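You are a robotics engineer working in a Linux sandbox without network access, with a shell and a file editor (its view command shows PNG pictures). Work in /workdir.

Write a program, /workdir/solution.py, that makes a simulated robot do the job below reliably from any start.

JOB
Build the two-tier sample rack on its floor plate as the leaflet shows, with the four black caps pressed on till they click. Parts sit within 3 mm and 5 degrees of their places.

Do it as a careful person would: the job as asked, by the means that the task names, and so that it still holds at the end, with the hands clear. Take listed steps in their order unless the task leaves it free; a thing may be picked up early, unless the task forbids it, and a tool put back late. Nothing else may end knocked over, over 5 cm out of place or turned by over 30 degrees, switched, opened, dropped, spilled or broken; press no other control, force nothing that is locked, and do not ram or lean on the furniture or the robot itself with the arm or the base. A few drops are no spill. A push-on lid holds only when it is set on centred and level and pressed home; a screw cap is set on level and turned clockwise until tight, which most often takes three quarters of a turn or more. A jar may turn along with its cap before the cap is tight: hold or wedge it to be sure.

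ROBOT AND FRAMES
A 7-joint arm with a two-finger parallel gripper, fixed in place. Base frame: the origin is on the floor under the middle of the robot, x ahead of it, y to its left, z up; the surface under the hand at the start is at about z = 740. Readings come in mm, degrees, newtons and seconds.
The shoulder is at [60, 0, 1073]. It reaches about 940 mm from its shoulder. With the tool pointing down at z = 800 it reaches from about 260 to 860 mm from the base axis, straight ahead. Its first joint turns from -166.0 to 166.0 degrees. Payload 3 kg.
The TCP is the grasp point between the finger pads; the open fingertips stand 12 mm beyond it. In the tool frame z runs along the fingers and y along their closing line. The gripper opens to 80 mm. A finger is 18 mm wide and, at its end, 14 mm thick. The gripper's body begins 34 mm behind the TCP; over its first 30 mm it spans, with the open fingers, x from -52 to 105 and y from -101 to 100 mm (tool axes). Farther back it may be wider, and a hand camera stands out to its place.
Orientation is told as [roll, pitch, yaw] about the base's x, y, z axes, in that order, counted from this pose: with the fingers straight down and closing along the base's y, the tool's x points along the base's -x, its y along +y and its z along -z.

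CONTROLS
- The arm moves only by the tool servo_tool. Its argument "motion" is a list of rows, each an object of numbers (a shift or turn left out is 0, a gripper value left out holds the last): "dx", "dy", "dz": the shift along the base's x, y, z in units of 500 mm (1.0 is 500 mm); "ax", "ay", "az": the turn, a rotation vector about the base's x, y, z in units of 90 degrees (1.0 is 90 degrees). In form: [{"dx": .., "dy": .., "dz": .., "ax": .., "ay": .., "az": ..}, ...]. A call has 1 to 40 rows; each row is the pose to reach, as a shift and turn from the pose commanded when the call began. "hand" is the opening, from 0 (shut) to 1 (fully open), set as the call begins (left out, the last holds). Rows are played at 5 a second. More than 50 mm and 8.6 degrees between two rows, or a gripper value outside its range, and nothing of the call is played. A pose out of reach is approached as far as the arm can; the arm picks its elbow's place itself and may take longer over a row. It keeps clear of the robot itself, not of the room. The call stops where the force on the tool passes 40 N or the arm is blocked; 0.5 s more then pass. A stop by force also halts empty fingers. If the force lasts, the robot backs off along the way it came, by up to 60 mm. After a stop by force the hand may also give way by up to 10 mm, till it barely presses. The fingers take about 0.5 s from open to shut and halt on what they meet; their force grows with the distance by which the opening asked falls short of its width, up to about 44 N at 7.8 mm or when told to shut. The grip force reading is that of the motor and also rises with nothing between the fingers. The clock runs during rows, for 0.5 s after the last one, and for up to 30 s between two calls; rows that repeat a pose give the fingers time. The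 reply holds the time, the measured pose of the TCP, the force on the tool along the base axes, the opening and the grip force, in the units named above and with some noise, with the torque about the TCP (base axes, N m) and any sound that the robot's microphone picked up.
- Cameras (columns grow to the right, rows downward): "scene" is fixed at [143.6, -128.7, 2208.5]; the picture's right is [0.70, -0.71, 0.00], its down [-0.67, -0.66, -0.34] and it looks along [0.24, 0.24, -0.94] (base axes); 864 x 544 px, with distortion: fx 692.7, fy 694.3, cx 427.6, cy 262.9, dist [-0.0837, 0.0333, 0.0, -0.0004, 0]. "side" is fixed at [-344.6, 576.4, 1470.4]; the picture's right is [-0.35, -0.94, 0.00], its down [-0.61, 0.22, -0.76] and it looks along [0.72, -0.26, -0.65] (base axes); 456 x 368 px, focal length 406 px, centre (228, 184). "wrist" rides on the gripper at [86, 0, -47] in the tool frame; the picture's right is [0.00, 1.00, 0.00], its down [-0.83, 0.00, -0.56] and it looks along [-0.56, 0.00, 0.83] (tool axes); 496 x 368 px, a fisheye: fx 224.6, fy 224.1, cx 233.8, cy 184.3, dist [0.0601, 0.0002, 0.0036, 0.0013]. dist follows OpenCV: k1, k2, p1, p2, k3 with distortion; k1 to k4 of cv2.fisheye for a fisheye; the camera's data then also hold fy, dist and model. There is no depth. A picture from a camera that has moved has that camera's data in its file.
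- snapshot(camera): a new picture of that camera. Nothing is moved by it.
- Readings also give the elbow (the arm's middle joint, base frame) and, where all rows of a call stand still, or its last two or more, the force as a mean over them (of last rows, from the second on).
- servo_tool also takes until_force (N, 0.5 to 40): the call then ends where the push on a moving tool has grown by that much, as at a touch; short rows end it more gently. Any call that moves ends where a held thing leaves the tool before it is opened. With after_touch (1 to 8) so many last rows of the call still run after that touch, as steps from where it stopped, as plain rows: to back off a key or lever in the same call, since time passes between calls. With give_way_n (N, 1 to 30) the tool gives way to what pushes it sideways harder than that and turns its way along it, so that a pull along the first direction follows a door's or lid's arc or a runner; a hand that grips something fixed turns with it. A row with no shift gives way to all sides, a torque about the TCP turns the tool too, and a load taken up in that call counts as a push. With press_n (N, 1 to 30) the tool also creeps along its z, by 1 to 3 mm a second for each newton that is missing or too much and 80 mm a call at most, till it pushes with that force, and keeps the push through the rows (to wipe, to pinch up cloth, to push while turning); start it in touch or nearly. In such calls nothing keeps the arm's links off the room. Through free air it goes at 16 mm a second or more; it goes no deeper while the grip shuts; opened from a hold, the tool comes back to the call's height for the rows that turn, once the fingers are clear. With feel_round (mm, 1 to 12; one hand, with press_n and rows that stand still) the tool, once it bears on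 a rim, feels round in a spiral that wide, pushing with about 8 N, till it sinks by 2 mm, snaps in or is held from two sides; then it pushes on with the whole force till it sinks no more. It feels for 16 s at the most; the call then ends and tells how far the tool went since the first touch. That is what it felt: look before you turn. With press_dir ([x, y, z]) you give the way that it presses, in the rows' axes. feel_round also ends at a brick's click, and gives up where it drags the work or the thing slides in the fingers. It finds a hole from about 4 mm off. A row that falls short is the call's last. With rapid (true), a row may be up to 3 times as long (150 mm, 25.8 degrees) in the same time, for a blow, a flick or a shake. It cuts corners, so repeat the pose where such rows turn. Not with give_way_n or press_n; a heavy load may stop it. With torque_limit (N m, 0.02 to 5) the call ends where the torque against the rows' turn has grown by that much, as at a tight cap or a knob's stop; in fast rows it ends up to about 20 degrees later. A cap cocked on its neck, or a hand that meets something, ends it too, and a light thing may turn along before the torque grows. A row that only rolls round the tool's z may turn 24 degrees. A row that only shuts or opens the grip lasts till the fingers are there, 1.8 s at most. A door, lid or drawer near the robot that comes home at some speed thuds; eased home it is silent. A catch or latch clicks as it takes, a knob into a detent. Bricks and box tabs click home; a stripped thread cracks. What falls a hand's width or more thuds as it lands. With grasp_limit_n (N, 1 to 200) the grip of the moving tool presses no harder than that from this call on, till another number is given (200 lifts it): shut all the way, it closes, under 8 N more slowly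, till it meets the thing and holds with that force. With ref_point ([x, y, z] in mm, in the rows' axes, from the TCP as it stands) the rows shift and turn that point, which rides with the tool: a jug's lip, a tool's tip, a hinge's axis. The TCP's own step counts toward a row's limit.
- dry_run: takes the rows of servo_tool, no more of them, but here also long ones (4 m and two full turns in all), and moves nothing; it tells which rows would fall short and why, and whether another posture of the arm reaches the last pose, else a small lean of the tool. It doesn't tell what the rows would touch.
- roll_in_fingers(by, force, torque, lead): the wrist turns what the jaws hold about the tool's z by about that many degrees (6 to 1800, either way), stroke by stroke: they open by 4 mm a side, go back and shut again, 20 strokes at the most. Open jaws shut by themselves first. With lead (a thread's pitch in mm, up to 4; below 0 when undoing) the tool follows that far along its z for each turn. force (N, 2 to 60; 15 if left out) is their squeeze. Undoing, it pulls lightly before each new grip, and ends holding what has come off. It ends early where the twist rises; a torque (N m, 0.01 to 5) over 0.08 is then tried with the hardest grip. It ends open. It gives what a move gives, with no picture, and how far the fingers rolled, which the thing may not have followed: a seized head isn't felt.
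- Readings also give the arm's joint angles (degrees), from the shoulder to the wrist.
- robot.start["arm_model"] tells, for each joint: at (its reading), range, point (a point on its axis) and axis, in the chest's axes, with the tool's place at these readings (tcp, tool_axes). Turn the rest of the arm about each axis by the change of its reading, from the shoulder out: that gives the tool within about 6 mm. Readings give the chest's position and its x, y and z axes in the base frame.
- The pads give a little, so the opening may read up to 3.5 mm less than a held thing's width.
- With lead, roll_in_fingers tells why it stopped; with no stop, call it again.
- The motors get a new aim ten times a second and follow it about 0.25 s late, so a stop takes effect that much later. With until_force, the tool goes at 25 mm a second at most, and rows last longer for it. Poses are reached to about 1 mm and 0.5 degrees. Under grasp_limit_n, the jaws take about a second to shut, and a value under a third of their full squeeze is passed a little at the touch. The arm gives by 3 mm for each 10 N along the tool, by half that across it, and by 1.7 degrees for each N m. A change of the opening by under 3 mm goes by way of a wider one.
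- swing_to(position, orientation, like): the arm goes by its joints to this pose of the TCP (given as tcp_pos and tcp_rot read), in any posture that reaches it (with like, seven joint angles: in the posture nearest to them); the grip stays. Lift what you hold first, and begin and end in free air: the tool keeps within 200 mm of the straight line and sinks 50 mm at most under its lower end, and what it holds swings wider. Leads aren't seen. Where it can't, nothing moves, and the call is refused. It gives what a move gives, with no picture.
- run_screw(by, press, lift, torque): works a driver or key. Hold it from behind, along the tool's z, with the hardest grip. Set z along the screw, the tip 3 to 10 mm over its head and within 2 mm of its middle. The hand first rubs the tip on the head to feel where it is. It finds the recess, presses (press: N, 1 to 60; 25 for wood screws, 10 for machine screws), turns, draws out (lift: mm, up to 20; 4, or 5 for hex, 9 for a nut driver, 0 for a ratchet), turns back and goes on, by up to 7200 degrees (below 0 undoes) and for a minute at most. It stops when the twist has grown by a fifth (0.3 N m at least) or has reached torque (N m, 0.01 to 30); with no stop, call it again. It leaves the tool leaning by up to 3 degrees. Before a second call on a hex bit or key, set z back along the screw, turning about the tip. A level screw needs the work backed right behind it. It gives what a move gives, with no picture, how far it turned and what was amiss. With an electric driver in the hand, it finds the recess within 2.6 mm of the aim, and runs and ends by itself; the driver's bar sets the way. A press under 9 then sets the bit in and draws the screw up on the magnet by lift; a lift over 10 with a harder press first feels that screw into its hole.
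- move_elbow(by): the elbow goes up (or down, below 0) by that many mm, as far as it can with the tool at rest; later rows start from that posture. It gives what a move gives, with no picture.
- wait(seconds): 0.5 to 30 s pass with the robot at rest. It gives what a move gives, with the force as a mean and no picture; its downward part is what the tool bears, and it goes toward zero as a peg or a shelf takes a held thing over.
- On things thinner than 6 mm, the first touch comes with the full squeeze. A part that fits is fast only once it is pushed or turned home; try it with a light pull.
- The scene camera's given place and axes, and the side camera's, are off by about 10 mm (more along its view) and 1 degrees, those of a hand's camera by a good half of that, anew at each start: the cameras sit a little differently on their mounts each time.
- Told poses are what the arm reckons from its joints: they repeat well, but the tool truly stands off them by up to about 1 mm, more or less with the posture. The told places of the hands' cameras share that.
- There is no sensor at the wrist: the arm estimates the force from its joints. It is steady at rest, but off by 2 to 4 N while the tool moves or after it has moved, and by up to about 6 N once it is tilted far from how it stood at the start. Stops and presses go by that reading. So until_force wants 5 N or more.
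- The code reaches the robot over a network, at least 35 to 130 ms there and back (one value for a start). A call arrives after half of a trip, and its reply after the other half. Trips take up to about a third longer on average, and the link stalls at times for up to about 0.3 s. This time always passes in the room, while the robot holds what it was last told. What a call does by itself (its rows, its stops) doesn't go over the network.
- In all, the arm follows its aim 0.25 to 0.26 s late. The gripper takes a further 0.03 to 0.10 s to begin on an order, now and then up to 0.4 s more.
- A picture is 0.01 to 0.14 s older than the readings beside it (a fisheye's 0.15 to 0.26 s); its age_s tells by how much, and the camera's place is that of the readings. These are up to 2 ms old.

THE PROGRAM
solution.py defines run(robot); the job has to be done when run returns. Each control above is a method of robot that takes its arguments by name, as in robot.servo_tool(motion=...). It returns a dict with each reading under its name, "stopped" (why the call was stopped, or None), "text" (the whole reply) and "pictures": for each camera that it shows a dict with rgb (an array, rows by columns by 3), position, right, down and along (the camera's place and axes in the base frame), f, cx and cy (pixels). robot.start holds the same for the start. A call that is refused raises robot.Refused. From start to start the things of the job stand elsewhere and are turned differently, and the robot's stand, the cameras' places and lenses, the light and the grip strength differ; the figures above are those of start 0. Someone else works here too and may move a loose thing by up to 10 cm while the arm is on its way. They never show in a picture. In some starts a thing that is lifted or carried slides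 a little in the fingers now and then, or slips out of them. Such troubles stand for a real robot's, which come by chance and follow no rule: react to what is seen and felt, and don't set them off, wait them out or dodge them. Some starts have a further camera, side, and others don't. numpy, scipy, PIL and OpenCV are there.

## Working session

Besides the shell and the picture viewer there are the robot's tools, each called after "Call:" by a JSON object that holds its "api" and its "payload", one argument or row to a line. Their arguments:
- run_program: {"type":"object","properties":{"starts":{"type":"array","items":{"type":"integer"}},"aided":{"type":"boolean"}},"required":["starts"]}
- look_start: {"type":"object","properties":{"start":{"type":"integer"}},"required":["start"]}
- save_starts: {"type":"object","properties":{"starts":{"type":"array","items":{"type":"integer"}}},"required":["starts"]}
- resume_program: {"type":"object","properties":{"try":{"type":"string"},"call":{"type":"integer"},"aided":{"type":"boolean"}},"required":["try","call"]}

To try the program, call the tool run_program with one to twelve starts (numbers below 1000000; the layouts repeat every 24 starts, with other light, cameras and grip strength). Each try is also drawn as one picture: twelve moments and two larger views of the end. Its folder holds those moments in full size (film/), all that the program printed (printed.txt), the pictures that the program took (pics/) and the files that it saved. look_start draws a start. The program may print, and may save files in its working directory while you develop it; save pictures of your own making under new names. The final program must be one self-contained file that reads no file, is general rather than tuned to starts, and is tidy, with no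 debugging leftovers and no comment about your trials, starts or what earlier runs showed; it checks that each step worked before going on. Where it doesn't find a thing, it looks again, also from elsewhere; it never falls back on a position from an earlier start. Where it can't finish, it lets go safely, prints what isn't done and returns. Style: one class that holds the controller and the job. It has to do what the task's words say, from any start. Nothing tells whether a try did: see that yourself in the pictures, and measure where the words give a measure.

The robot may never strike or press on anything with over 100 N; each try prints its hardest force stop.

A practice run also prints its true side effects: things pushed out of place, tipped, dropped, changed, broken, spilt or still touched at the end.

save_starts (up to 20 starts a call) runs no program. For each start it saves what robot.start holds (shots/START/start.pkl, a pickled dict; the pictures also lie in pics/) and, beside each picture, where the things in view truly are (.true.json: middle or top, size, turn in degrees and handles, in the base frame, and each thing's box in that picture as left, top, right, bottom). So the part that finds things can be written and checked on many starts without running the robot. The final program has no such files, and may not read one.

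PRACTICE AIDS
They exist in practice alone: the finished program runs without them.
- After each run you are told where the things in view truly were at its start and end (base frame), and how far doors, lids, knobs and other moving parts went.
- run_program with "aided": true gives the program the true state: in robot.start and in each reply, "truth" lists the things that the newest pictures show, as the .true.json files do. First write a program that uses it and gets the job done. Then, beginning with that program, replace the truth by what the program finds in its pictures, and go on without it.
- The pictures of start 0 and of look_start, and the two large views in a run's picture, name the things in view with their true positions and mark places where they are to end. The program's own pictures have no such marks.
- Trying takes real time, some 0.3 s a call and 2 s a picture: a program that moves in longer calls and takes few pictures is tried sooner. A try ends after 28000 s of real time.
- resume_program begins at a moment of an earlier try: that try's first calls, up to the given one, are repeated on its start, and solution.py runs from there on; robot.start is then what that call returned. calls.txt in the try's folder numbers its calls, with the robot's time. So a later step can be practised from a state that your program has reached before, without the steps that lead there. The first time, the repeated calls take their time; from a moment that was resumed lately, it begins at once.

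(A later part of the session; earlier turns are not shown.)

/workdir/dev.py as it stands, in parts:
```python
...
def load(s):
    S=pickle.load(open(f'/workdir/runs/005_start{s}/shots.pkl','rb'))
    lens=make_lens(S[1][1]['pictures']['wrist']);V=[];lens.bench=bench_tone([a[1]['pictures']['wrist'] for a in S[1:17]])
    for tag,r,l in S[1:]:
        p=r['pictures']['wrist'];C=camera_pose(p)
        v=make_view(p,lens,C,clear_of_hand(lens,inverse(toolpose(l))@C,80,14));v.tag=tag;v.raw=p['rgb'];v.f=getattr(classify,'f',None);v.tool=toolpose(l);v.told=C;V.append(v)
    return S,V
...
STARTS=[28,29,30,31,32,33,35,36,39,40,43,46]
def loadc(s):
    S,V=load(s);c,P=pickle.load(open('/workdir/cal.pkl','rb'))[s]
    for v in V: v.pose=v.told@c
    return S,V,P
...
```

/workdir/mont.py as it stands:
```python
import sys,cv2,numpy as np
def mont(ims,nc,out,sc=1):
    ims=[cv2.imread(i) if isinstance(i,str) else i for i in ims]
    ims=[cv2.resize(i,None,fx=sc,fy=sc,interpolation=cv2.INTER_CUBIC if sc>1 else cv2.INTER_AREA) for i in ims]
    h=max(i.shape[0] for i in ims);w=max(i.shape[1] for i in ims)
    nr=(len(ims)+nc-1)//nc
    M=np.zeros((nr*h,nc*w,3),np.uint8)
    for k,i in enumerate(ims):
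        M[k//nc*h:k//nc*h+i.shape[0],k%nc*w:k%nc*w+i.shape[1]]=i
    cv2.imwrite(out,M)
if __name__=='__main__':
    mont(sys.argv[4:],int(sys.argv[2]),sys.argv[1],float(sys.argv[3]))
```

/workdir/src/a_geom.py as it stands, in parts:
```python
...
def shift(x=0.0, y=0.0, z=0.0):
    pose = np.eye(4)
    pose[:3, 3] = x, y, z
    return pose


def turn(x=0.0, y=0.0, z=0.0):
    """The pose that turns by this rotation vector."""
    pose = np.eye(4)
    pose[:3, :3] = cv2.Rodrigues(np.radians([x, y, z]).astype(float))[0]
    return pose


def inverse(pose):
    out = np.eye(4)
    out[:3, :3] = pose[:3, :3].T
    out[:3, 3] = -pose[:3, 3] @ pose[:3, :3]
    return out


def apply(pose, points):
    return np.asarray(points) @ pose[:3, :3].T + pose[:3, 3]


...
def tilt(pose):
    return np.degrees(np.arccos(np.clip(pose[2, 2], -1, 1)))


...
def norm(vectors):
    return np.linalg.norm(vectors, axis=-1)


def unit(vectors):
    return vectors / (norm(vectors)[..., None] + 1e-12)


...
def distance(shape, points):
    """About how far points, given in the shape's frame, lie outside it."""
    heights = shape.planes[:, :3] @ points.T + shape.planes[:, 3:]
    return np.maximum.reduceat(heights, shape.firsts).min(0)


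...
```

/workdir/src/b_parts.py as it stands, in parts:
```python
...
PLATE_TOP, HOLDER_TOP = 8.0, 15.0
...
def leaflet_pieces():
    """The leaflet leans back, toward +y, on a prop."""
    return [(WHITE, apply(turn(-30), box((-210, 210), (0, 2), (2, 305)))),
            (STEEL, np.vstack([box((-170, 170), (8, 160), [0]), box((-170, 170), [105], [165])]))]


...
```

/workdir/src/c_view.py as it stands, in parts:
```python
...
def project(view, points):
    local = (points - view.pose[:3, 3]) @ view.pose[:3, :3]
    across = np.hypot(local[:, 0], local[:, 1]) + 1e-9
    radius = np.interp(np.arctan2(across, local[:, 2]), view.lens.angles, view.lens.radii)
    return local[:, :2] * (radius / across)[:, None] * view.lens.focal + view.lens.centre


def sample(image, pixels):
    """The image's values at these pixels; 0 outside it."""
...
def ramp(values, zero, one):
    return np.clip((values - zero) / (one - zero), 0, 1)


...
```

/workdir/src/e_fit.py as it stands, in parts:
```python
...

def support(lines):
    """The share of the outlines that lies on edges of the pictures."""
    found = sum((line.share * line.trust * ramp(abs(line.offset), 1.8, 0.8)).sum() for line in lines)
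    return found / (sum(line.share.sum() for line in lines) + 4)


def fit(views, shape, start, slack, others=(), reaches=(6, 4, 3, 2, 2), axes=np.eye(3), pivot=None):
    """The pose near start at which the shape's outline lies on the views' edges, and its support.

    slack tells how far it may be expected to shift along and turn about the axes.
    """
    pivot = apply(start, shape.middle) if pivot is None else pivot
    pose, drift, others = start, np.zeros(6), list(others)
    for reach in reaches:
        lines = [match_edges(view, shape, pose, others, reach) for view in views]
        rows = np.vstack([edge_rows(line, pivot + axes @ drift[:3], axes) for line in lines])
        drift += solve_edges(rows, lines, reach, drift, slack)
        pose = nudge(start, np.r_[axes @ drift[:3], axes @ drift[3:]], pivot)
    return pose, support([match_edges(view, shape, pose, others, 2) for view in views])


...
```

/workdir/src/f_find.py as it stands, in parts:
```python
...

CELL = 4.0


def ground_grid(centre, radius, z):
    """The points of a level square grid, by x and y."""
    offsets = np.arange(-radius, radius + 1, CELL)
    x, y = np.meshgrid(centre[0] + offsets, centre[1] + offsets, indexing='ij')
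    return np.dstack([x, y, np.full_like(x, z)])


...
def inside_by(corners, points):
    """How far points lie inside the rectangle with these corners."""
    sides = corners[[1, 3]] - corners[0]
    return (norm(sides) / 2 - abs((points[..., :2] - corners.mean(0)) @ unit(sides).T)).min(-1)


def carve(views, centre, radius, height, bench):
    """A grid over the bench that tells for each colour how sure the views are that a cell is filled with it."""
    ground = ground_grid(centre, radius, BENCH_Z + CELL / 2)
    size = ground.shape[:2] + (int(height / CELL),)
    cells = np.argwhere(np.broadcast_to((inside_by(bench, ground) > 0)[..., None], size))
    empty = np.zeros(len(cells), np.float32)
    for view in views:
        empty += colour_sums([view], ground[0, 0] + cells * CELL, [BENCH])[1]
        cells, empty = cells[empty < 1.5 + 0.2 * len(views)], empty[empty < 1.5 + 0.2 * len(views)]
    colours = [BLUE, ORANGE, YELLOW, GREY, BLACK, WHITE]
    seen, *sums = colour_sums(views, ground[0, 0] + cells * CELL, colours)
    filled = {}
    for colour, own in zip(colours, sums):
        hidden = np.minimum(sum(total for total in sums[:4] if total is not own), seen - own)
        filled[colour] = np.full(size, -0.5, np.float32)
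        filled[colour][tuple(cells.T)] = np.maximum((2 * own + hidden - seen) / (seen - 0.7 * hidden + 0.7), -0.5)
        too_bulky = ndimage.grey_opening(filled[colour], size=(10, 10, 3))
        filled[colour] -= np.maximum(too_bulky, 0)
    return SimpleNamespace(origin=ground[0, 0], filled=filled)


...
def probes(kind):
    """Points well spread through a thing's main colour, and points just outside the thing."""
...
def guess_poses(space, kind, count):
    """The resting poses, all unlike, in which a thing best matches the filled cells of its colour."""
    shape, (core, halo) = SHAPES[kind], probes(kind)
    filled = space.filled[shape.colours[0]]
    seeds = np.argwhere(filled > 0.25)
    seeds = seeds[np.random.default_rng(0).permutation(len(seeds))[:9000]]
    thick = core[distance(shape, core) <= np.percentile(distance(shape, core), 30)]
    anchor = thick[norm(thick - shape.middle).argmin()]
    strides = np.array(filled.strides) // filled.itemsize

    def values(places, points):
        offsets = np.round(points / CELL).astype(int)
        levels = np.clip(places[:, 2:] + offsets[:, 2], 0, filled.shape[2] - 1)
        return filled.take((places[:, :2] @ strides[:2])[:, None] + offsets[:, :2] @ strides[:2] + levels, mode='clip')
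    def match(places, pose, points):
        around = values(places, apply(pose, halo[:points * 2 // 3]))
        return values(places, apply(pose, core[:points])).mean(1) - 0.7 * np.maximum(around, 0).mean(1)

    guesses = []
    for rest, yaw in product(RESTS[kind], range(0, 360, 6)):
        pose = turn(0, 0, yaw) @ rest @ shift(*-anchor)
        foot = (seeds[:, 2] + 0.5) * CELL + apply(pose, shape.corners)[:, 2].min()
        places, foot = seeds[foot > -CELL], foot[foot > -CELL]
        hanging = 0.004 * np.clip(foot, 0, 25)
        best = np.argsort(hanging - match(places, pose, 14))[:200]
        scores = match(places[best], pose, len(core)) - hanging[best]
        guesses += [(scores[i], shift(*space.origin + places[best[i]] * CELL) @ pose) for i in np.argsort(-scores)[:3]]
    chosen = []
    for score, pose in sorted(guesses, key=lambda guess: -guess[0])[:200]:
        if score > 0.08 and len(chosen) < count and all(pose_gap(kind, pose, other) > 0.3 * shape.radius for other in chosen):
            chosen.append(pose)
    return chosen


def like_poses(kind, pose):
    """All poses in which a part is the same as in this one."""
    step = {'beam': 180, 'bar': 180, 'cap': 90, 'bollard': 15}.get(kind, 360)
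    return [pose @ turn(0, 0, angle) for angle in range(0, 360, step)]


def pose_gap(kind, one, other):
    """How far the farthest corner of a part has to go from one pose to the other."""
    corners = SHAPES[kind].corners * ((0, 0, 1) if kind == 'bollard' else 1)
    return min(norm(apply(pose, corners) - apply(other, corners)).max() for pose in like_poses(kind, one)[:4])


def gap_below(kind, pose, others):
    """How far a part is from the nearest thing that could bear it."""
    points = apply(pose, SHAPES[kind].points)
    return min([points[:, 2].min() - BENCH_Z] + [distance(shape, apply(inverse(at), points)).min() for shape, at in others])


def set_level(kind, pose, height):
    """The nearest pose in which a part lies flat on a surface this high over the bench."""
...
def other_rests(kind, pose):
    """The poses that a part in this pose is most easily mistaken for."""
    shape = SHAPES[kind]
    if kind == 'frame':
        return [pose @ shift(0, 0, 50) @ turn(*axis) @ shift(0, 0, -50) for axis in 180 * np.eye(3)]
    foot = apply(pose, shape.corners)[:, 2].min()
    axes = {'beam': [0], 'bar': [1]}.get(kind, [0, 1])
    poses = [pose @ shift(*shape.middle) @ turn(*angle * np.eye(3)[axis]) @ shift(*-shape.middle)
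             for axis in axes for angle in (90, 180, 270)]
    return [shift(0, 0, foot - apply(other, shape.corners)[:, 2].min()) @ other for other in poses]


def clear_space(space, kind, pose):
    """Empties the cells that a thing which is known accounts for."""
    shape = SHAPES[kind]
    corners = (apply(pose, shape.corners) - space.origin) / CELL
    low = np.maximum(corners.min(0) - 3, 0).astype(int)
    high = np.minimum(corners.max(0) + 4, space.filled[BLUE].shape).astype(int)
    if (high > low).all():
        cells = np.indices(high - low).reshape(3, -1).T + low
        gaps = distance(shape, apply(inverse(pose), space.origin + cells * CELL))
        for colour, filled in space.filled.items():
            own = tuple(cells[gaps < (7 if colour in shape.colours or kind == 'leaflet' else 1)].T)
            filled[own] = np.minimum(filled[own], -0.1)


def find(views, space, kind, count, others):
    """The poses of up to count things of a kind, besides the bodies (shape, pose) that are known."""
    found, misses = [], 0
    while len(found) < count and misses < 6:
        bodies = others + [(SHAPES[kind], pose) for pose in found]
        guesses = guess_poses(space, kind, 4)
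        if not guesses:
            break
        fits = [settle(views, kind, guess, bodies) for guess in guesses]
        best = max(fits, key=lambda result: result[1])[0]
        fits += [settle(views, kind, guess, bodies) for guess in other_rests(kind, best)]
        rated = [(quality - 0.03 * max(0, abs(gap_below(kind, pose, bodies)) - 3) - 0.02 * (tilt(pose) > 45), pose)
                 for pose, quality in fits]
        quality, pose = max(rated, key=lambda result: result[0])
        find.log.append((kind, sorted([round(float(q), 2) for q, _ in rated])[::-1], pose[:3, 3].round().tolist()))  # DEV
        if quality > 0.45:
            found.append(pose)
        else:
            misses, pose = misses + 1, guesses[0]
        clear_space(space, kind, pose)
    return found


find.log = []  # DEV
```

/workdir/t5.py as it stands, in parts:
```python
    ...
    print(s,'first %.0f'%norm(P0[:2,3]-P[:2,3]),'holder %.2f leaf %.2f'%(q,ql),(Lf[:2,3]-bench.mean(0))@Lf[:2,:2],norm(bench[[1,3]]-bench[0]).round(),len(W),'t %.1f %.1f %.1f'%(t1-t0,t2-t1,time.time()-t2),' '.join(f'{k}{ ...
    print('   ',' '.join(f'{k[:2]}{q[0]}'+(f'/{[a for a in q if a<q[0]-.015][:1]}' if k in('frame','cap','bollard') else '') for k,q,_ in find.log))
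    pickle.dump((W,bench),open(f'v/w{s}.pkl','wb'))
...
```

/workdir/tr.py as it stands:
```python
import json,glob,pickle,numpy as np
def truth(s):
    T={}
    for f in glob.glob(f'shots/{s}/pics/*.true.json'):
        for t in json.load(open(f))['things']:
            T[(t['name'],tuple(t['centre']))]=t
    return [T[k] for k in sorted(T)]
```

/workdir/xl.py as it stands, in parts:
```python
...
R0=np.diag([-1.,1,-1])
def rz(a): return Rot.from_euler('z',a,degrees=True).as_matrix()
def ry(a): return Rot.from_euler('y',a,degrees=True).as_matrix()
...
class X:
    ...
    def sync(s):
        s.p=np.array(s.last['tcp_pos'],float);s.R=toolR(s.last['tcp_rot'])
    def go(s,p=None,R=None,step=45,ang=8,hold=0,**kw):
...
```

View /workdir/v/a.png

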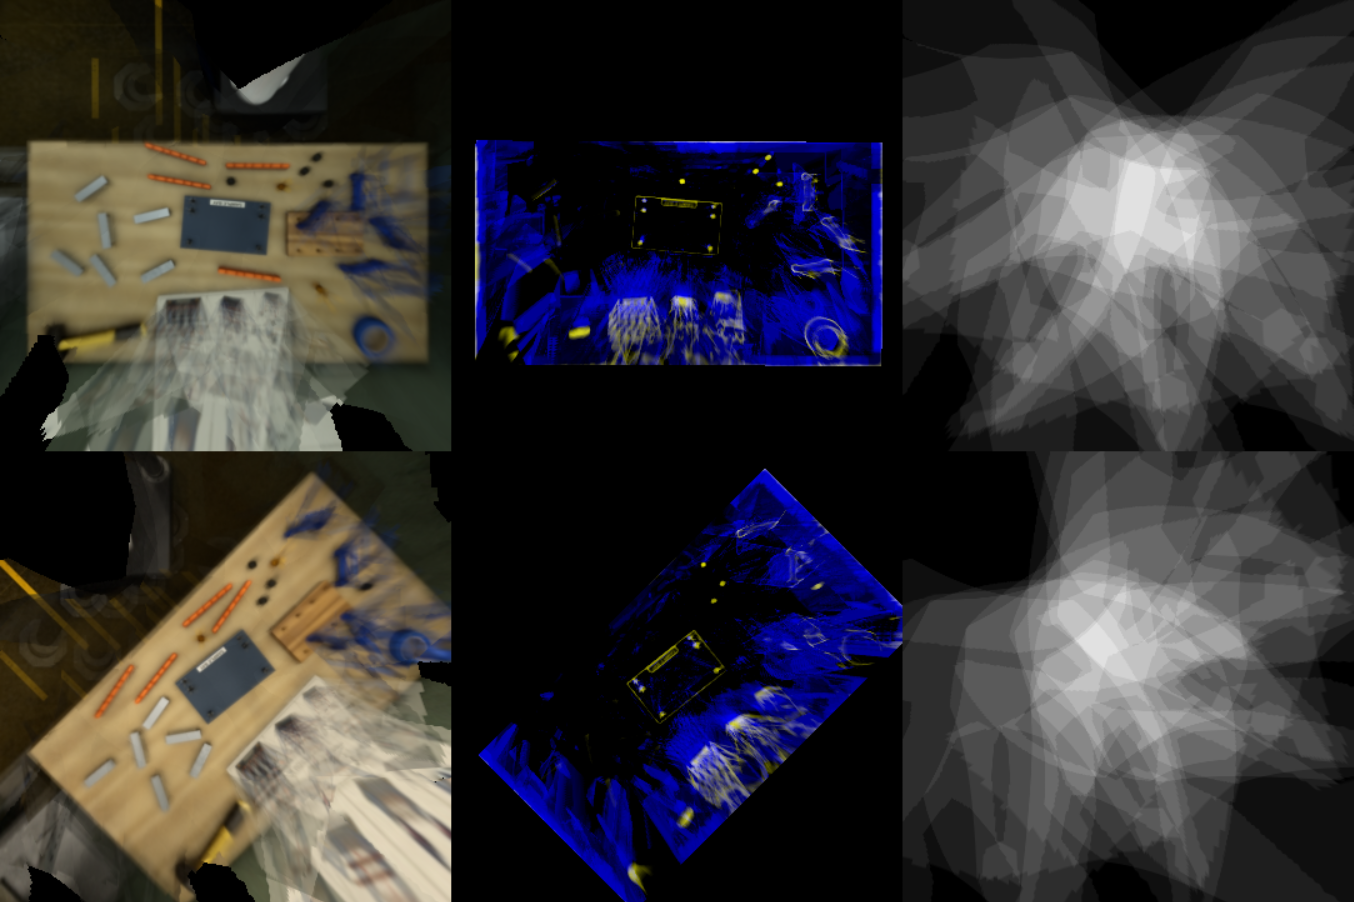

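```bash
cd /workdir && python3 - <<'E'
p='src/f_find.py';s=open(p).read()
s=s.replace('''        too_bulky = ndimage.grey_opening(filled[colour], size=(10, 10, 3))
        filled[colour] -= np.maximum(too_bulky, 0)
''','')
s=s.replace("return SimpleNamespace(origin=ground[0, 0], filled=filled)","return SimpleNamespace(origin=ground[0, 0], filled=filled, floor=np.zeros(size[:2]))")
s=s.replace('''    seeds = seeds[np.random''','''    seeds = seeds[seeds[:, 2] * CELL < space.floor[seeds[:, 0], seeds[:, 1]] + shape.corners[:, 2].max() + 8]
    seeds = seeds[np.random''')
s=s.replace('''        places, foot = seeds[foot > -CELL], foot[foot > -CELL]
''','''        borne = (foot > -CELL) & (foot < space.floor[seeds[:, 0], seeds[:, 1]] + 2 * CELL)
        places, foot = seeds[borne], foot[borne]
''')
s=s.replace('''        for colour, filled in space.filled.items():
''','''        if kind != 'leaflet':
            np.maximum.at(space.floor, tuple(cells[gaps < 10, :2].T), min(HOLDER_TOP if kind == 'plate' else np.inf,
                                                                         corners[:, 2].max() * CELL))
        for colour, filled in space.filled.items():
''')
s=s.replace("0.02 * (tilt(pose) > 45)","0.05 * (tilt(pose) > 45)")
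s=s.replace('''    return [shift(0, 0, foot - apply(other''','''    poses += [pose @ shift(x) for x in (-24, -12, 12, 24) if kind == 'beam']
    return [shift(0, 0, foot - apply(other''')
open(p,'w').write(s)
p='src/b_parts.py';s=open(p).read()
s=s.replace("np.vstack([box((-170, 170), (8, 160), [0]), box((-170, 170), [105], [165])])","np.vstack([box((-205, 205), (8, 240), [0]), box((-205, 205), [155], [255])])")
open(p,'w').write(s)
p='src/e_fit.py';s=open(p).read()
a=s.index("def support");b=s.index("def fit(")
s=s[:a]+'''def support(lines):
    """The share of the outlines that lies on edges of the pictures; the worst direction counts extra."""
    share = np.concatenate([line.share for line in lines])
    found = share * np.concatenate([line.trust * ramp(abs(line.offset), 1.8, 0.8) for line in lines])
    overall = found.sum() / (share.sum() + 4)
    facing = (unit(np.vstack([line.gain[:, :2] for line in lines])) @ rod(0, 0, (0, 1), sides=12)[:6, :2].T) ** 4
    return 0.7 * overall + 0.3 * ((found @ facing + 3 * overall) / (share @ facing + 3)).min()


'''+s[b:]
open(p,'w').write(s)
p='t5.py';s=open(p).read()
s=s.replace("if k in('frame','cap','bollard') else","if k in() else")
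open(p,'w').write(s)
E
cat > t5.sh <<'E'
export OMP_NUM_THREADS=1 OPENBLAS_NUM_THREADS=1; (python3 t5.py 28 29 30 31 32 33 > v/1.txt 2>&1 &  python3 t5.py 35 36 39 40 43 46 > v/2.txt 2>&1; wait); cat v/1.txt v/2.txt | sed 's/first.*\] \([0-9]* t\)/\1/'
E
bash t5.sh
```

```text
28 23 t 2.7 5.8 28.2 plate[1.2 0.3 0. ] frame[3.9 0.4 0.6] beam[1.2 0.6 0. ] bar[134.1  42.1   0.1] bollard[0.6 0.  0. ]
    fr0.9 fr0.84 fr0.91 fr0.74 be0.97 be0.92 be0.88 be0.86 ba0.97 ba0.97 ba0.97 ba0.93 ba0.93 ba0.97 bo0.52 bo0.5 ca0.86 ca0.89 ca0.9 ca0.91
29 23 t 2.8 5.3 27.2 plate[1.2 0.3 0. ] frame[3.6 0.5 0.6] beam[1.1 0.6 0. ] bar[4.1 0.8 0.3] bollard[1.6 0.  0. ]
    fr0.89 fr0.89 fr0.88 fr0.84 be0.94 be0.95 be0.94 be0.92 ba0.92 ba0.94 ba0.97 ba0.88 ba0.98 ba0.97 bo0.48 bo0.47 ca0.93 ca0.94 ca0.92 ca0.89
30 23 t 2.9 5.5 29.6 plate[2.7 0.7 0. ] frame[3.3 0.3 0.8] beam[2.7 0.5 0. ] bar[149.   87.7   0.7] bollard[0.3 0.  0. ]
    fr0.71 fr0.71 fr0.77 fr0.92 be0.91 be0.92 be0.91 be0.86 ba0.89 ba0.88 ba0.89 ba0.82 ba0.8 ba0.58 bo0.55 bo0.54 ca0.97 ca0.86 ca0.87 ca0.96
31 22 t 3.0 6.0 30.2 plate[1.  0.3 0. ] frame[4.2 0.6 0.7] beam[1.2 0.8 0. ] bar[2.6 0.2 0. ] bollard[0.6 0.  0. ]
    fr0.79 fr0.82 fr0.78 fr0.79 be0.91 be0.91 be0.91 be0.9 ba0.94 ba0.95 ba0.97 ba0.98 ba0.9 ba0.91 bo0.5 bo0.42 bo0.18 bo0.22 bo0.16 bo-0.16 bo0.26 ca0.89 ca0.9 ca0.94 ca0.86
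32 23 t 3.1 5.9 29.9 plate[0.7 0.3 0. ] frame[2.4 0.4 0.6] beam[1.3 0.3 0. ] bar[3.6 0.9 0. ] bollard[1.4 0.  0. ]
    fr0.89 fr0.81 fr0.81 fr0.84 be0.95 be0.95 be0.91 be0.89 ba0.96 ba0.93 ba0.95 ba0.91 ba0.87 ba0.92 bo0.46 bo0.51 ca0.86 ca0.92 ca0.88 ca0.92
33 23 t 2.9 6.1 27.8 plate[0.6 0.3 0. ] frame[4.2 0.5 0.9] beam[1.5 0.4 0. ] bar[129.4  49.4   0.5] bollard[0.7 0.  0. ]
    fr0.79 fr0.73 fr0.79 fr0.69 be0.92 be0.91 be0.9 be0.9 ba0.87 ba0.94 ba0.59 ba0.94 ba0.95 ba0.87 bo0.5 bo0.46 ca0.79 ca0.46 ca0.28 ca0.72 ca0.55
35 23 t 2.7 6.2 30.1 plate[0.8 0.3 0. ] frame[3.5 0.4 0.5] beam[1.8 0.6 0. ] bar[3.5 0.8 0.3] bollard[1. 0. 0.]
    fr0.9 fr0.89 fr0.87 fr0.81 be0.96 be0.95 be0.9 be0.97 ba0.95 ba0.98 ba0.96 ba0.9 ba0.93 ba0.9 bo0.51 bo0.55 ca0.95 ca0.94 ca0.81 ca0.32 ca0.32 ca0.41 ca0.43 ca0.46
36 23 t 3.1 5.9 29.2 plate[0.9 0.1 0. ] frame[3.3 0.5 0.4] beam[2.1 0.4 0. ] bar[3.  0.9 0.1] bollard[0.4 0.  0. ]
    fr0.84 fr0.74 fr0.86 fr0.84 be0.95 be0.91 be0.89 be0.87 ba0.97 ba0.96 ba0.97 ba0.95 ba0.89 ba0.87 bo0.52 bo0.51 ca0.98 ca0.92 ca0.91 ca0.92
39 19 t 3.0 5.9 26.9 plate[0.5 0.  0. ] frame[3.4 0.5 0.7] beam[1.1 0.4 0. ] bar[2.9 1.1 0. ] bollard[0.2 0.  0. ]
    fr0.74 fr0.75 fr0.79 fr0.8 be0.95 be0.94 be0.93 be0.92 ba0.98 ba0.94 ba0.92 ba0.87 ba0.87 ba0.89 bo0.5 bo0.5 ca0.23 ca0.21 ca0.29 ca0.23 ca0.36 ca0.29
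40 23 t 2.9 5.8 27.0 plate[1.  0.1 0. ] frame[2.4 0.7 1. ] beam[  5.    0.5 179.7] bar[5.2 0.6 0.6] bollard[0.3 0.  0. ]
    fr0.83 fr0.81 fr0.81 fr0.79 be0.97 be0.93 be0.97 be0.83 ba0.97 ba0.96 ba0.84 ba0.94 ba0.9 ba0.85 bo0.55 bo0.54 ca0.93 ca0.92 ca0.88 ca0.85
43 23 t 3.0 6.1 31.9 plate[0.8 0.3 0. ] frame[2.6 0.6 0.6] beam[1.3 0.3 0. ] bar[4.1 0.3 0.2] bollard[1.5 0.  0. ]
    fr0.78 fr0.74 fr0.72 fr0.87 be0.97 be0.95 be0.94 be0.91 ba0.97 ba0.99 ba0.98 ba0.97 ba0.94 ba0.96 bo0.53 bo0.53 ca0.97 ca0.93 ca0.89 ca0.94
46 23 t 3.0 6.1 29.1 plate[0.6 0.3 0. ] frame[4.2 0.8 0.4] beam[1.1 0.7 0. ] bar[4.  0.6 0.2] bollard[0.6 0.  0. ]
    fr0.84 fr0.88 fr0.83 fr0.75 be0.95 be0.92 be0.88 be0.85 ba0.94 ba0.85 ba0.95 ba0.93 ba0.96 ba0.88 bo0.58 bo0.55 ca0.78 ca0.85 ca0.79 ca0.85
```

```bash
cd /workdir && python3 - <<'E'
p='src/f_find.py';s=open(p).read()
a=s.index("        best = np.argsort(hanging - match");b=s.index("def like_poses")
s=s[:a]+'''        best = np.argsort(hanging - match(places, pose, 14))[:400]
        scores = match(places[best], pose, len(core)) - hanging[best]
        places, scores = places[best[np.argsort(-scores)]], -np.sort(-scores)
        apart = np.sort(np.unique(places[:, :2] // 8 @ strides[:2], return_index=True)[1])
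        guesses += [(scores[i], shift(*space.origin + places[i] * CELL) @ pose) for i in apart[:count] if scores[i] > 0.08]
    chosen = []
    for _, pose in sorted(guesses, key=lambda guess: -guess[0]):
        near = [other for other in chosen if norm(apply(pose, shape.middle) - apply(other, shape.middle)) < 40]
        if len(near) < (3 if kind == 'frame' else 1) and all(pose_gap(kind, pose, other) > 25 for other in near):
            chosen.append(pose)
            if len(chosen) == count:
                break
    return chosen


'''+s[b:]
a=s.index("def find(");b=s.index("find.log = []")
s=s[:a]+'''def overlaps(kind, pose, others):
    """Whether a good deal of a part would lie within other bodies."""
    core = apply(pose, probes(kind)[0])
    return any((distance(shape, apply(inverse(at), core)) < 0).mean() > 0.2 for shape, at in others)


def find(views, space, kind, count, others):
    """The poses of up to count parts of a kind, besides the bodies (shape, pose) that are known."""
    def rating(result):
        pose, quality = result
        return quality - 0.03 * max(0, abs(gap_below(kind, pose, others)) - 3) - 0.05 * (tilt(pose) > 45)

    found, others = [], list(others)
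    for _ in range(3):
        guesses = guess_poses(space, kind, 3 * (count - len(found)) + 3) if len(found) < count else []
        for result in sorted((settle(views, kind, guess, others) for guess in guesses), key=rating, reverse=True):
            if len(found) < count and rating(result) > 0.7 * SURE[kind] and not overlaps(kind, result[0], others):
                result = max((settle(views, kind, guess, others) for guess in [result[0]] + other_rests(kind, result[0])),
                             key=rating)
                find.log.append((kind, [round(float(rating(result)), 2)], result[0][:3, 3].round().tolist()))  # DEV
                if rating(result) > SURE[kind] and not overlaps(kind, result[0], others):
                    found.append(result[0])
                    others.append((SHAPES[kind], result[0]))
                    clear_space(space, kind, result[0])
            elif rating(result) < 0.5 * SURE[kind]:
                clear_space(space, kind, result[0])
    return found


'''+s[b:]
s=s.replace("CELL = 4.0\n","CELL = 4.0\n# The support from which a thing counts as seen.\nSURE = {'plate': 0.5, 'frame': 0.55, 'beam': 0.6, 'bar': 0.6, 'bollard': 0.36, 'cap': 0.58}\n")
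open(p,'w').write(s)
E
bash t5.sh
```

```text
28 22 t 2.7 5.9 27.8 plate[1.2 0.3 0. ] frame[3.9 0.4 0.6] beam[1.2 0.6 0. ] bar[73.6 20.   0.1] bollard[0.6 0.  0. ]
    fr0.9 fr0.84 fr0.86 fr0.74 be0.97 be0.92 be0.89 be0.86 ba0.97 ba0.97 ba0.93 ba0.93 ba0.93 bo0.52 bo0.5 ca0.9 ca0.86 ca0.92 ca0.89
29 21 t 2.4 5.0 24.8 plate[1.2 0.3 0. ] frame[3.6 0.5 0.6] beam[1.1 0.7 0. ] bar[118.4  10.5   0.3] bollard[1.6 0.  0. ]
    fr0.89 fr0.87 fr0.89 fr0.83 be0.95 be0.95 be0.94 be0.92 ba0.94 ba0.88 ba0.49 ba0.97 ba0.96 bo0.48 bo0.46 ca0.93 ca0.92 ca0.94 ca0.89
30 20 t 2.5 5.1 25.6 plate[2.7 0.7 0. ] frame[3.3 0.3 0.7] beam[2.7 0.5 0. ] bar[136.1  84.1   1. ] bollard[0.3 0.  0. ]
    fr0.71 fr0.7 fr0.73 fr0.83 be0.92 be0.91 be0.91 be0.86 ba0.91 ba0.88 ba0.49 ba0.82 ba0.9 ba0.9 bo0.55 bo0.54 ca0.86 ca0.97 ca0.87 ca0.88
31 20 t 2.5 4.9 20.4 plate[1.  0.3 0. ] frame[4.3 0.6 0.8] beam[1.2 0.8 0. ] bar[214.8  85.    0. ] bollard[0.6 0.  0. ]
    fr0.79 fr0.82 fr0.78 fr0.81 be0.91 be0.91 be0.9 be0.9 ba0.9 ba0.91 ba0.95 bo0.5 bo0.42 ca0.93 ca0.86 ca0.9 ca0.89
32 22 t 2.6 5.4 26.9 plate[0.7 0.3 0. ] frame[2.5 0.5 0.5] beam[1.3 0.3 0. ] bar[83.4 19.3  0. ] bollard[1.5 0.  0. ]
    fr0.89 fr0.81 fr0.82 fr0.84 be0.96 be0.95 be0.91 be0.89 ba0.93 ba0.95 ba0.91 ba0.88 ba0.7 ba0.92 ba0.7 ba0.7 bo0.51 bo0.46 ca0.92 ca0.86 ca0.92 ca0.88
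33 20 t 2.7 5.3 26.3 plate[0.6 0.3 0. ] frame[6.2 0.5 0.9] beam[1.5 0.4 0. ] bar[115.4  45.6   0.5] bollard[0.7 0.  0. ]
    fr0.79 fr0.72 fr0.62 fr0.79 be0.91 be0.91 be0.9 be0.9 ba0.85 ba0.87 ba0.95 ba0.94 ba0.87 bo0.5 bo0.45 ca0.73 ca0.72 ca0.46 ca0.46 ca0.46
35 21 t 2.6 5.9 26.8 plate[0.8 0.3 0. ] frame[3.4 0.4 0.5] beam[1.8 0.6 0. ] bar[228.4  89.8   0.3] bollard[0.9 0.  0. ]
    fr0.9 fr0.89 fr0.87 fr0.81 be0.96 be0.95 be0.9 be0.97 ba0.91 ba0.93 ba0.96 ba0.9 ba0.95 bo0.54 bo0.51 ca0.95 ca0.8 ca0.95
36 23 t 2.7 5.3 23.1 plate[0.9 0.1 0. ] frame[3.5 0.5 0.5] beam[2.1 0.4 0. ] bar[3.  0.9 0.1] bollard[0.4 0.  0. ]
    fr0.84 fr0.74 fr0.85 fr0.84 be0.96 be0.91 be0.89 be0.86 ba0.97 ba0.97 ba0.96 ba0.95 ba0.89 ba0.87 bo0.52 bo0.51 ca0.92 ca0.98 ca0.92 ca0.91
39 22 t 2.5 5.2 23.3 plate[0.5 0.  0. ] frame[3.5 0.5 0.7] beam[1.1 0.4 0. ] bar[156.9  87.1   0. ] bollard[0.2 0.  0. ]
    fr0.74 fr0.75 fr0.79 fr0.8 be0.95 be0.94 be0.93 be0.92 ba0.92 ba0.94 ba0.87 ba0.88 ba0.87 ba0.54 ba0.54 bo0.49 bo0.5 ca0.83 ca0.88 ca0.81 ca0.83
40 23 t 2.3 4.9 21.3 plate[1.  0.1 0. ] frame[2.3 0.7 1. ] beam[1.9 0.5 0. ] bar[5.2 0.6 0.6] bollard[0.3 0.  0. ]
    fr0.83 fr0.81 fr0.81 fr0.79 be0.97 be0.96 be0.93 be0.95 ba0.96 ba0.94 ba0.97 ba0.84 ba0.86 ba0.9 bo0.55 bo0.53 ca0.93 ca0.93 ca0.87 ca0.84
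43 20 t 2.6 5.2 27.8 plate[0.8 0.3 0. ] frame[2.4 0.6 0.6] beam[1.3 0.3 0. ] bar[300.3  82.8   0. ] bollard[1.5 0.  0. ]
    fr0.78 fr0.74 fr0.67 fr0.84 be0.97 be0.95 be0.94 be0.91 ba0.94 ba0.61 ba0.99 bo0.53 bo0.53 ca0.89 ca0.97 ca0.94 ca0.93
46 21 t 2.5 5.5 25.3 plate[0.6 0.3 0. ] frame[4.2 0.8 0.4] beam[1.1 0.7 0. ] bar[149.4  67.2   0.2] bollard[0.5 0.  0. ]
    fr0.84 fr0.83 fr0.88 fr0.75 be0.95 be0.92 be0.88 be0.85 ba0.94 ba0.86 ba0.89 ba0.93 bo0.58 bo0.55 ca0.85 ca0.79 ca0.78 ca0.85
```

```bash
cd /workdir && python3 - <<'E'
p='src/f_find.py';s=open(p).read()
s=s.replace("hanging = 0.004 * np.clip(foot, 0, 25)","hanging = 0.004 * np.clip(foot, 0, 25)")
s=s.replace('''        if len(near) < (3 if kind == 'frame' else 1) and all(pose_gap(kind, pose, other) > 25 for other in near):
            chosen.append(pose)
            if len(chosen) == count:
                break
''','''        alike = [other for other in near if abs(tilt(pose) - tilt(other)) < 45]
        if (near or spots < count) and len(alike) < 1 + (kind == 'frame') and all(pose_gap(kind, pose, other) > 25 for other in alike):
            chosen.append(pose)
            spots += not near
''').replace("    chosen = []\n    for _, pose in sorted(guesses","    chosen, spots = [], 0\n    for _, pose in sorted(guesses")
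s=s.replace("3 * (count - len(found)) + 3","2 * (count - len(found)) + 3")
open(p,'w').write(s)
E
bash t5.sh
```

```text
28 23 t 2.6 6.0 36.1 plate[1.2 0.3 0. ] frame[3.9 0.4 0.6] beam[1.2 0.6 0. ] bar[4.3 0.7 0.1] bollard[0.6 0.  0. ]
    fr0.9 fr0.84 fr0.86 fr0.74 be0.97 be0.92 be0.89 be0.86 ba0.97 ba0.97 ba0.97 ba0.93 ba0.93 ba0.92 bo0.52 bo0.5 ca0.9 ca0.89 ca0.86 ca0.92
29 23 t 2.5 4.9 35.9 plate[1.2 0.3 0. ] frame[3.6 0.5 0.6] beam[1.1 0.7 0. ] bar[4.1 0.8 0.3] bollard[1.6 0.  0. ]
    fr0.89 fr0.87 fr0.89 fr0.83 be0.95 be0.95 be0.94 be0.92 ba0.98 ba0.97 ba0.97 ba0.94 ba0.92 ba0.88 bo0.48 bo0.47 ca0.94 ca0.93 ca0.92 ca0.89
30 23 t 2.5 5.0 45.8 plate[2.7 0.7 0. ] frame[3.3 0.3 0.7] beam[2.7 0.5 0. ] bar[7.2 1.1 1. ] bollard[0.3 0.  0. ]
    fr0.71 fr0.7 fr0.73 fr0.83 be0.92 be0.91 be0.91 be0.86 ba0.91 ba0.89 ba0.91 ba0.88 ba0.81 ba0.77 bo0.55 bo0.54 ca0.97 ca0.87 ca0.86 ca0.96
31 23 t 3.0 5.9 33.3 plate[1.  0.3 0. ] frame[4.3 0.6 0.8] beam[1.2 0.8 0. ] bar[2.7 0.2 0. ] bollard[0.6 0.  0. ]
    fr0.79 fr0.82 fr0.78 fr0.81 be0.91 be0.91 be0.9 be0.9 ba0.98 ba0.97 ba0.94 ba0.94 ba0.91 ba0.9 bo0.5 bo0.42 ca0.93 ca0.9 ca0.89 ca0.86
32 23 t 2.8 6.1 39.7 plate[0.7 0.3 0. ] frame[2.4 0.4 0.5] beam[1.3 0.3 0. ] bar[3.7 0.9 0. ] bollard[1.5 0.  0. ]
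    fr0.89 fr0.81 fr0.82 fr0.84 be0.96 be0.95 be0.91 be0.89 ba0.96 ba0.95 ba0.93 ba0.92 ba0.91 ba0.87 bo0.51 bo0.46 ca0.92 ca0.92 ca0.88 ca0.86
33 20 t 2.9 5.6 43.0 plate[0.6 0.3 0. ] frame[6.1 0.5 0.9] beam[1.5 0.4 0. ] bar[4.6 0.6 0.5] bollard[0.7 0.  0. ]
    fr0.79 fr0.72 fr0.63 fr0.79 be0.91 be0.91 be0.9 be0.9 ba0.95 ba0.94 ba0.94 ba0.88 ba0.87 ba0.85 bo0.5 bo0.45 ca0.79 ca0.46 ca0.42 ca0.46 ca0.42 ca0.46
35 22 t 2.6 6.5 36.1 plate[0.8 0.3 0. ] frame[3.5 0.4 0.5] beam[1.8 0.6 0. ] bar[3.5 0.9 0.3] bollard[0.9 0.  0. ]
    fr0.9 fr0.89 fr0.87 fr0.81 be0.96 be0.95 be0.9 be0.97 ba0.98 ba0.96 ba0.95 ba0.93 ba0.91 ba0.9 bo0.54 bo0.51 ca0.95 ca0.95 ca0.81 ca0.42 ca0.43
36 22 t 2.7 5.6 39.9 plate[0.9 0.1 0. ] frame[3.5 0.5 0.5] beam[2.1 0.4 0. ] bar[4.6 0.9 0.3] bollard[0.4 0.  0. ]
    fr0.84 fr0.74 fr0.86 fr0.84 be0.96 be0.91 be0.89 be0.86 ba0.97 ba0.97 ba0.96 ba0.95 ba0.9 ba0.83 bo0.52 bo0.51 ca0.98 ca0.92 ca0.91
39 23 t 3.0 5.2 36.7 plate[0.5 0.  0. ] frame[3.5 0.6 0.8] beam[1.1 0.4 0. ] bar[2.9 1.1 0. ] bollard[0.2 0.  0. ]
    fr0.74 fr0.75 fr0.75 fr0.8 be0.95 be0.94 be0.93 be0.92 ba0.98 ba0.94 ba0.93 ba0.89 ba0.87 ba0.88 bo0.49 bo0.5 ca0.8 ca0.88 ca0.82 ca0.83
40 23 t 2.8 6.1 39.1 plate[1.  0.1 0. ] frame[2.3 0.7 1. ] beam[1.9 0.5 0. ] bar[5.7 0.6 0.6] bollard[0.3 0.  0. ]
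    fr0.83 fr0.81 fr0.81 fr0.79 be0.97 be0.96 be0.93 be0.95 ba0.97 ba0.96 ba0.94 ba0.9 ba0.85 ba0.83 bo0.55 bo0.53 ca0.93 ca0.93 ca0.88 ca0.84
43 23 t 2.9 5.9 45.8 plate[0.8 0.3 0. ] frame[2.4 0.6 0.6] beam[1.3 0.3 0. ] bar[4.7 0.3 0.2] bollard[1.5 0.  0. ]
    fr0.78 fr0.74 fr0.67 fr0.84 be0.97 be0.95 be0.94 be0.91 ba0.99 ba0.98 ba0.97 ba0.97 ba0.96 ba0.92 bo0.53 bo0.53 ca0.97 ca0.94 ca0.93 ca0.89
46 21 t 2.8 5.7 38.4 plate[0.6 0.3 0. ] frame[4.2 0.8 0.4] beam[1.1 0.7 0. ] bar[4.3 0.6 0.2] bollard[0.5 0.  0. ]
    fr0.84 fr0.83 fr0.88 fr0.75 be0.95 be0.92 be0.88 be0.85 ba0.96 ba0.96 ba0.94 ba0.93 ba0.88 ba0.85 bo0.58 bo0.55 ca0.85 ca0.79 ca0.43 ca0.38 ca0.44 ca0.42 ca0.41
```

```bash
cd /workdir && cat > t6.py <<'E'
from dev import *
ims=[]
for s in map(int,sys.argv[1:]):
    S,V,P=loadc(s);V=V[:16];W,bench=pickle.load(open(f'v/w{s}.pkl','rb'))
    sp=carve(V,P[:2,3],720,148,bench)
    for k,p in W:
        if k!='cap': clear_space(sp,k,p)
    g=ground_grid(P[:2,3],720,751).reshape(-1,3);acc=0;n=1e-6
    for v in V:
        px=project(v,g);w=sample(v.valid,px)[:,None];acc=acc+sample(v.rgb,px)*w;n=n+w
    a=(acc/n).reshape(361,361,3)[:,:,::-1].astype(np.uint8).copy()
    f=sp.filled[BLACK]
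    for p in guess_poses(sp,'cap',11):
        c=(p[:3,3]-sp.origin)/4;cv2.circle(a,(int(c[1]),int(c[0])),7,(0,255,0) if c[2]<3 else (0,0,255))
    b=(np.clip(np.dstack([f[:,:,8:].max(2),f[:,:,:5].mean(2),f[:,:,:5].mean(2)]),0,1)*255).astype(np.uint8)
    ims.append(np.vstack([a,b]))
cv2.imwrite('v/a.png',cv2.resize(np.hstack(ims),None,fx=1.25,fy=1.25))
E
python3 t6.py 33 46 36
```

```text
(no output)
```

View /workdir/v/a.png

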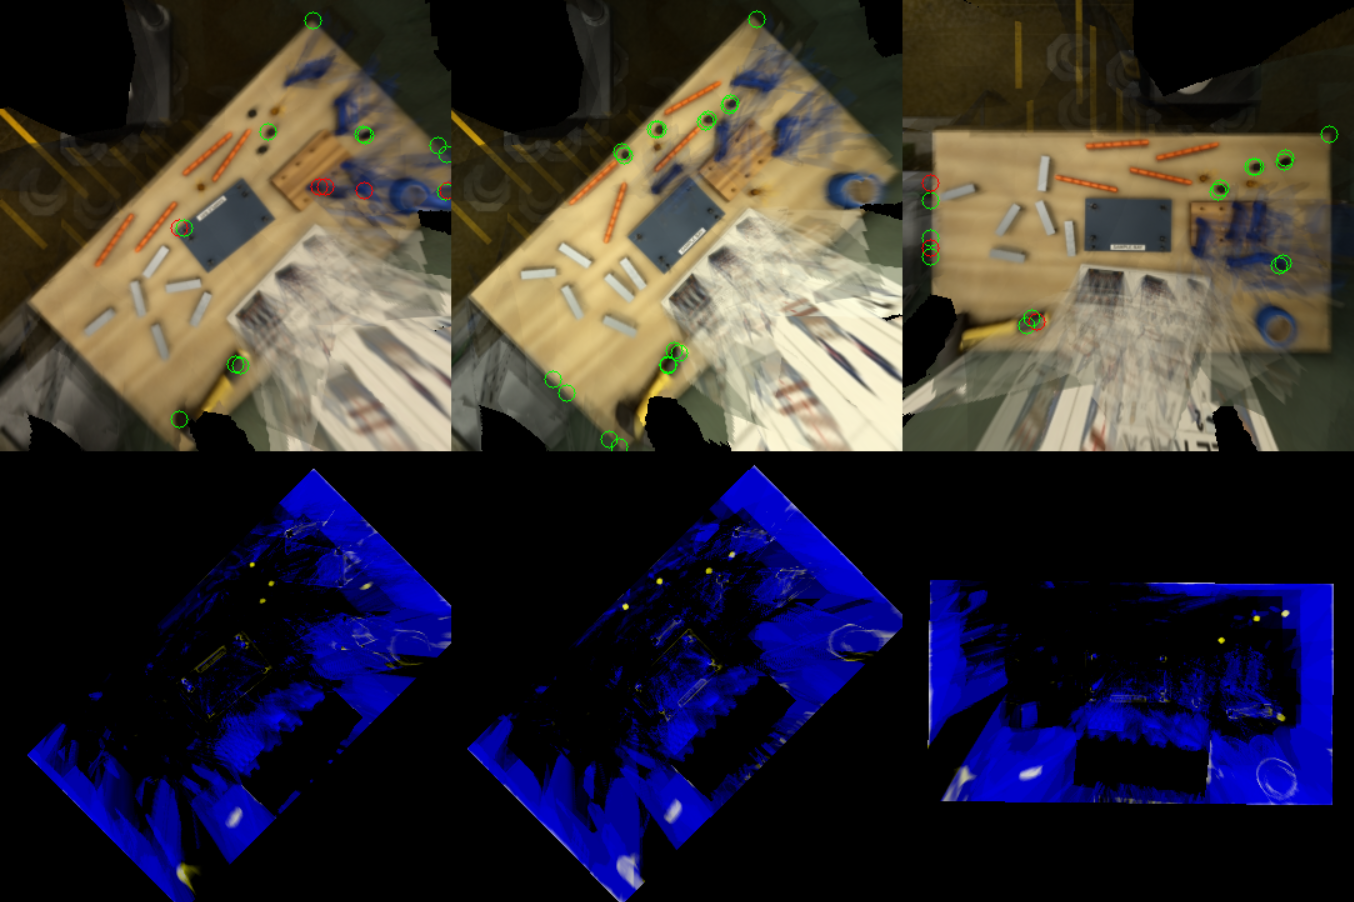

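```bash
cd /workdir && python3 - <<'E'
p='src/f_find.py';s=open(p).read()
s=s.replace("(inside_by(bench, ground) > 0)","(inside_by(bench, ground) > 8)")
s=s.replace('''        guesses = guess_poses(space, kind, 2 * (count - len(found)) + 3) if len(found) < count else []
''','''        guesses = guess_poses(space, kind, 2 * (count - len(found)) + (8 if kind == 'cap' else 3)) if len(found) < count else []
        if kind == 'cap':
            guesses += [set_level(kind, shift(*apply(guess, SHAPES[kind].middle)) @ turn(0, 0, yaw), 0)
                        for guess in guesses for yaw in (0, 30, 60)]
''')
s=s.replace('''            elif rating(result) < 0.5 * SURE[kind]:
                clear_space(space, kind, result[0])
''','''            elif rating(result) < 0.5 * SURE[kind]:
                clear_space(space, kind, result[0])
''')
open(p,'w').write(s)
E
cat > t9.py <<'E'
from dev import *
for s in STARTS:
    S,V,P=loadc(s);V=V[:16];W,bench=pickle.load(open(f'v/w{s}.pkl','rb'));W=[w for w in W if w[0]!='cap']
    sp=carve(V,P[:2,3],720,60,bench);t=time.time();find.log.clear()
    for k,p in W: clear_space(sp,k,p)
    F=find(V,sp,'cap',4,[(SHAPES[k],p) for k,p in W]);print(s,round(time.time()-t),[l[1][0] for l in find.log],[(round(p[2,3]),round(tilt(p))) for p in F])
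E
python3 t9.py
```

```text
28 10 [0.92, 0.89, 0.88, 0.85] [(740, 0), (740, 0), (740, 0), (740, 0)]
29 10 [0.94, 0.93, 0.91, 0.89] [(740, 0), (740, 0), (740, 0), (740, 0)]
30 13 [0.97, 0.97, 0.87, 0.86] [(740, 0), (740, 0), (740, 0), (740, 0)]
31 11 [0.92, 0.9, 0.89, 0.86] [(740, 0), (740, 0), (740, 0), (740, 0)]
32 11 [0.92, 0.92, 0.88, 0.85] [(740, 0), (740, 0), (740, 0), (740, 0)]
33 12 [0.77, 0.74, 0.7, 0.69] [(740, 0), (740, 0), (740, 0), (740, 0)]
35 10 [0.95, 0.94, 0.8, 0.73] [(740, 0), (740, 0), (740, 0), (740, 0)]
36 9 [0.98, 0.91, 0.92, 0.9] [(740, 0), (740, 0), (740, 0), (740, 0)]
39 12 [0.88, 0.82, 0.83, 0.8] [(740, 0), (740, 0), (740, 0), (740, 0)]
40 8 [0.94, 0.94, 0.88, 0.84] [(740, 0), (740, 0), (740, 0), (740, 0)]
43 11 [0.97, 0.94, 0.93, 0.88] [(740, 0), (740, 0), (740, 0), (740, 0)]
46 10 [0.86, 0.84, 0.78, 0.77] [(740, 0), (740, 0), (740, 0), (740, 0)]
```

```bash
cd /workdir
cat > x4.py <<'E'
def run(robot):
    x=X(robot);S=np.array([60,0,0.])
    def pol(r,a,z): return S+[r*np.cos(np.radians(a)),r*np.sin(np.radians(a)),z]
    def show(tag):
        r=x.last;p=np.array(r['tcp_pos']);print(tag,'r %.0f z %.1f'%(np.hypot(p[0]-60,p[1]),p[2]),r['contact_force'],r['stopped'],np.round(r['joint angles']).tolist())
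    r=robot.dry_run(motion=[dict(dx=.2),dict(dx=1.2)]);print({k:v for k,v in r.items() if k not in('truth',)})
    r=robot.dry_run(motion=[dict(dx=.2),dict(dx=.2,az=2.2)]);print({k:v for k,v in r.items() if k not in('truth',)})
    def far():
        T=robot.snapshot(camera='wrist')['truth'] if x.last is not robot.start else robot.start['truth']
        t=max([t for t in T if t['name']=='deck bar'],key=lambda t:np.hypot(t['centre'][0]-60,t['centre'][1]));c=t['centre']
        print(c,t['yaw'],t['tilt']);return np.hypot(c[0]-60,c[1]),np.degrees(np.arctan2(c[1],c[0]-60))
    r,a=far()
    x.go(pol(500,a,950),rz(a+90)@R0);x.go(pol(650,a,900),rz(a+180)@R0,hand=0)
    R=rz(a)@ry(-28)@rz(180)@R0
    x.go(pol(r-2,a,800),R,hold=2);show('above');far()
    x.go(pol(r-2,a,765),R,step=2,until_force=6);show('touch')
    d=pol(r-100,a,0)-pol(r,a,0)
    x.last=robot.servo_tool(motion=[dict(dx=d[0]*i/20/500,dy=d[1]*i/20/500) for i in range(1,21)],press_n=8,press_dir=[0,0,-1]);x.sync();show('dragged');print(x.last['text'])
    x.go(x.p+[0,0,60],hold=2);T=robot.snapshot(camera='wrist')['truth'];print([(t['centre'],t['yaw'],t['tilt']) for t in T if t['name']=='deck bar'])
    x.go(pol(500,a,900),rz(a+90)@R0);x.go(pol(330,a,880),rz(a+90)@R0);show('a')
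    for r_,z in((300,860),(280,860),(260,860),(240,860),(240,800),(220,800),(220,860),(330,880),(500,900)):
        x.go(pol(r_,a,z),hold=2);show('near')
    x.last=robot.move_elbow(by=300);show('elbow');print(x.last['time'])
E
cat xl.py x4.py > solution.py; python3 - <<'E'
from tr import *
for s in range(24):
    T=truth(s);o=[]
    for t in T:
        c=t['centre'];r=np.hypot(c[0]-60,c[1]);a=np.degrees(np.arctan2(c[1],c[0]-60))
        if r<290 or (r>760 and t['name']!='deck bar'): o.append('%s %d/%d'%(t['name'].split()[1][:3],r,(t['yaw']-a+90)%180-90))
    print(s,' '.join(o),end=' | ')
E
```

```text
0  | 1  | 2 bol 789/-14 | 3 bea 246/74 | 4 fra 765/-87 | 5  | 6  | 7 bea 220/-86 bea 270/79 | 8  | 9 fra 761/8 fra 853/56 fra 791/-79 | 10 bea 216/78 bea 276/-73 | 11  | 12 bea 272/-72 | 13  | 14  | 15 bea 286/-89 | 16 fra 790/-73 | 17 bea 264/-75 | 18  | 19 bea 265/-74 | 20 bea 223/67 | 21  | 22 fra 784/0 | 23 bea 194/-85 bea 248/-77 | 
```

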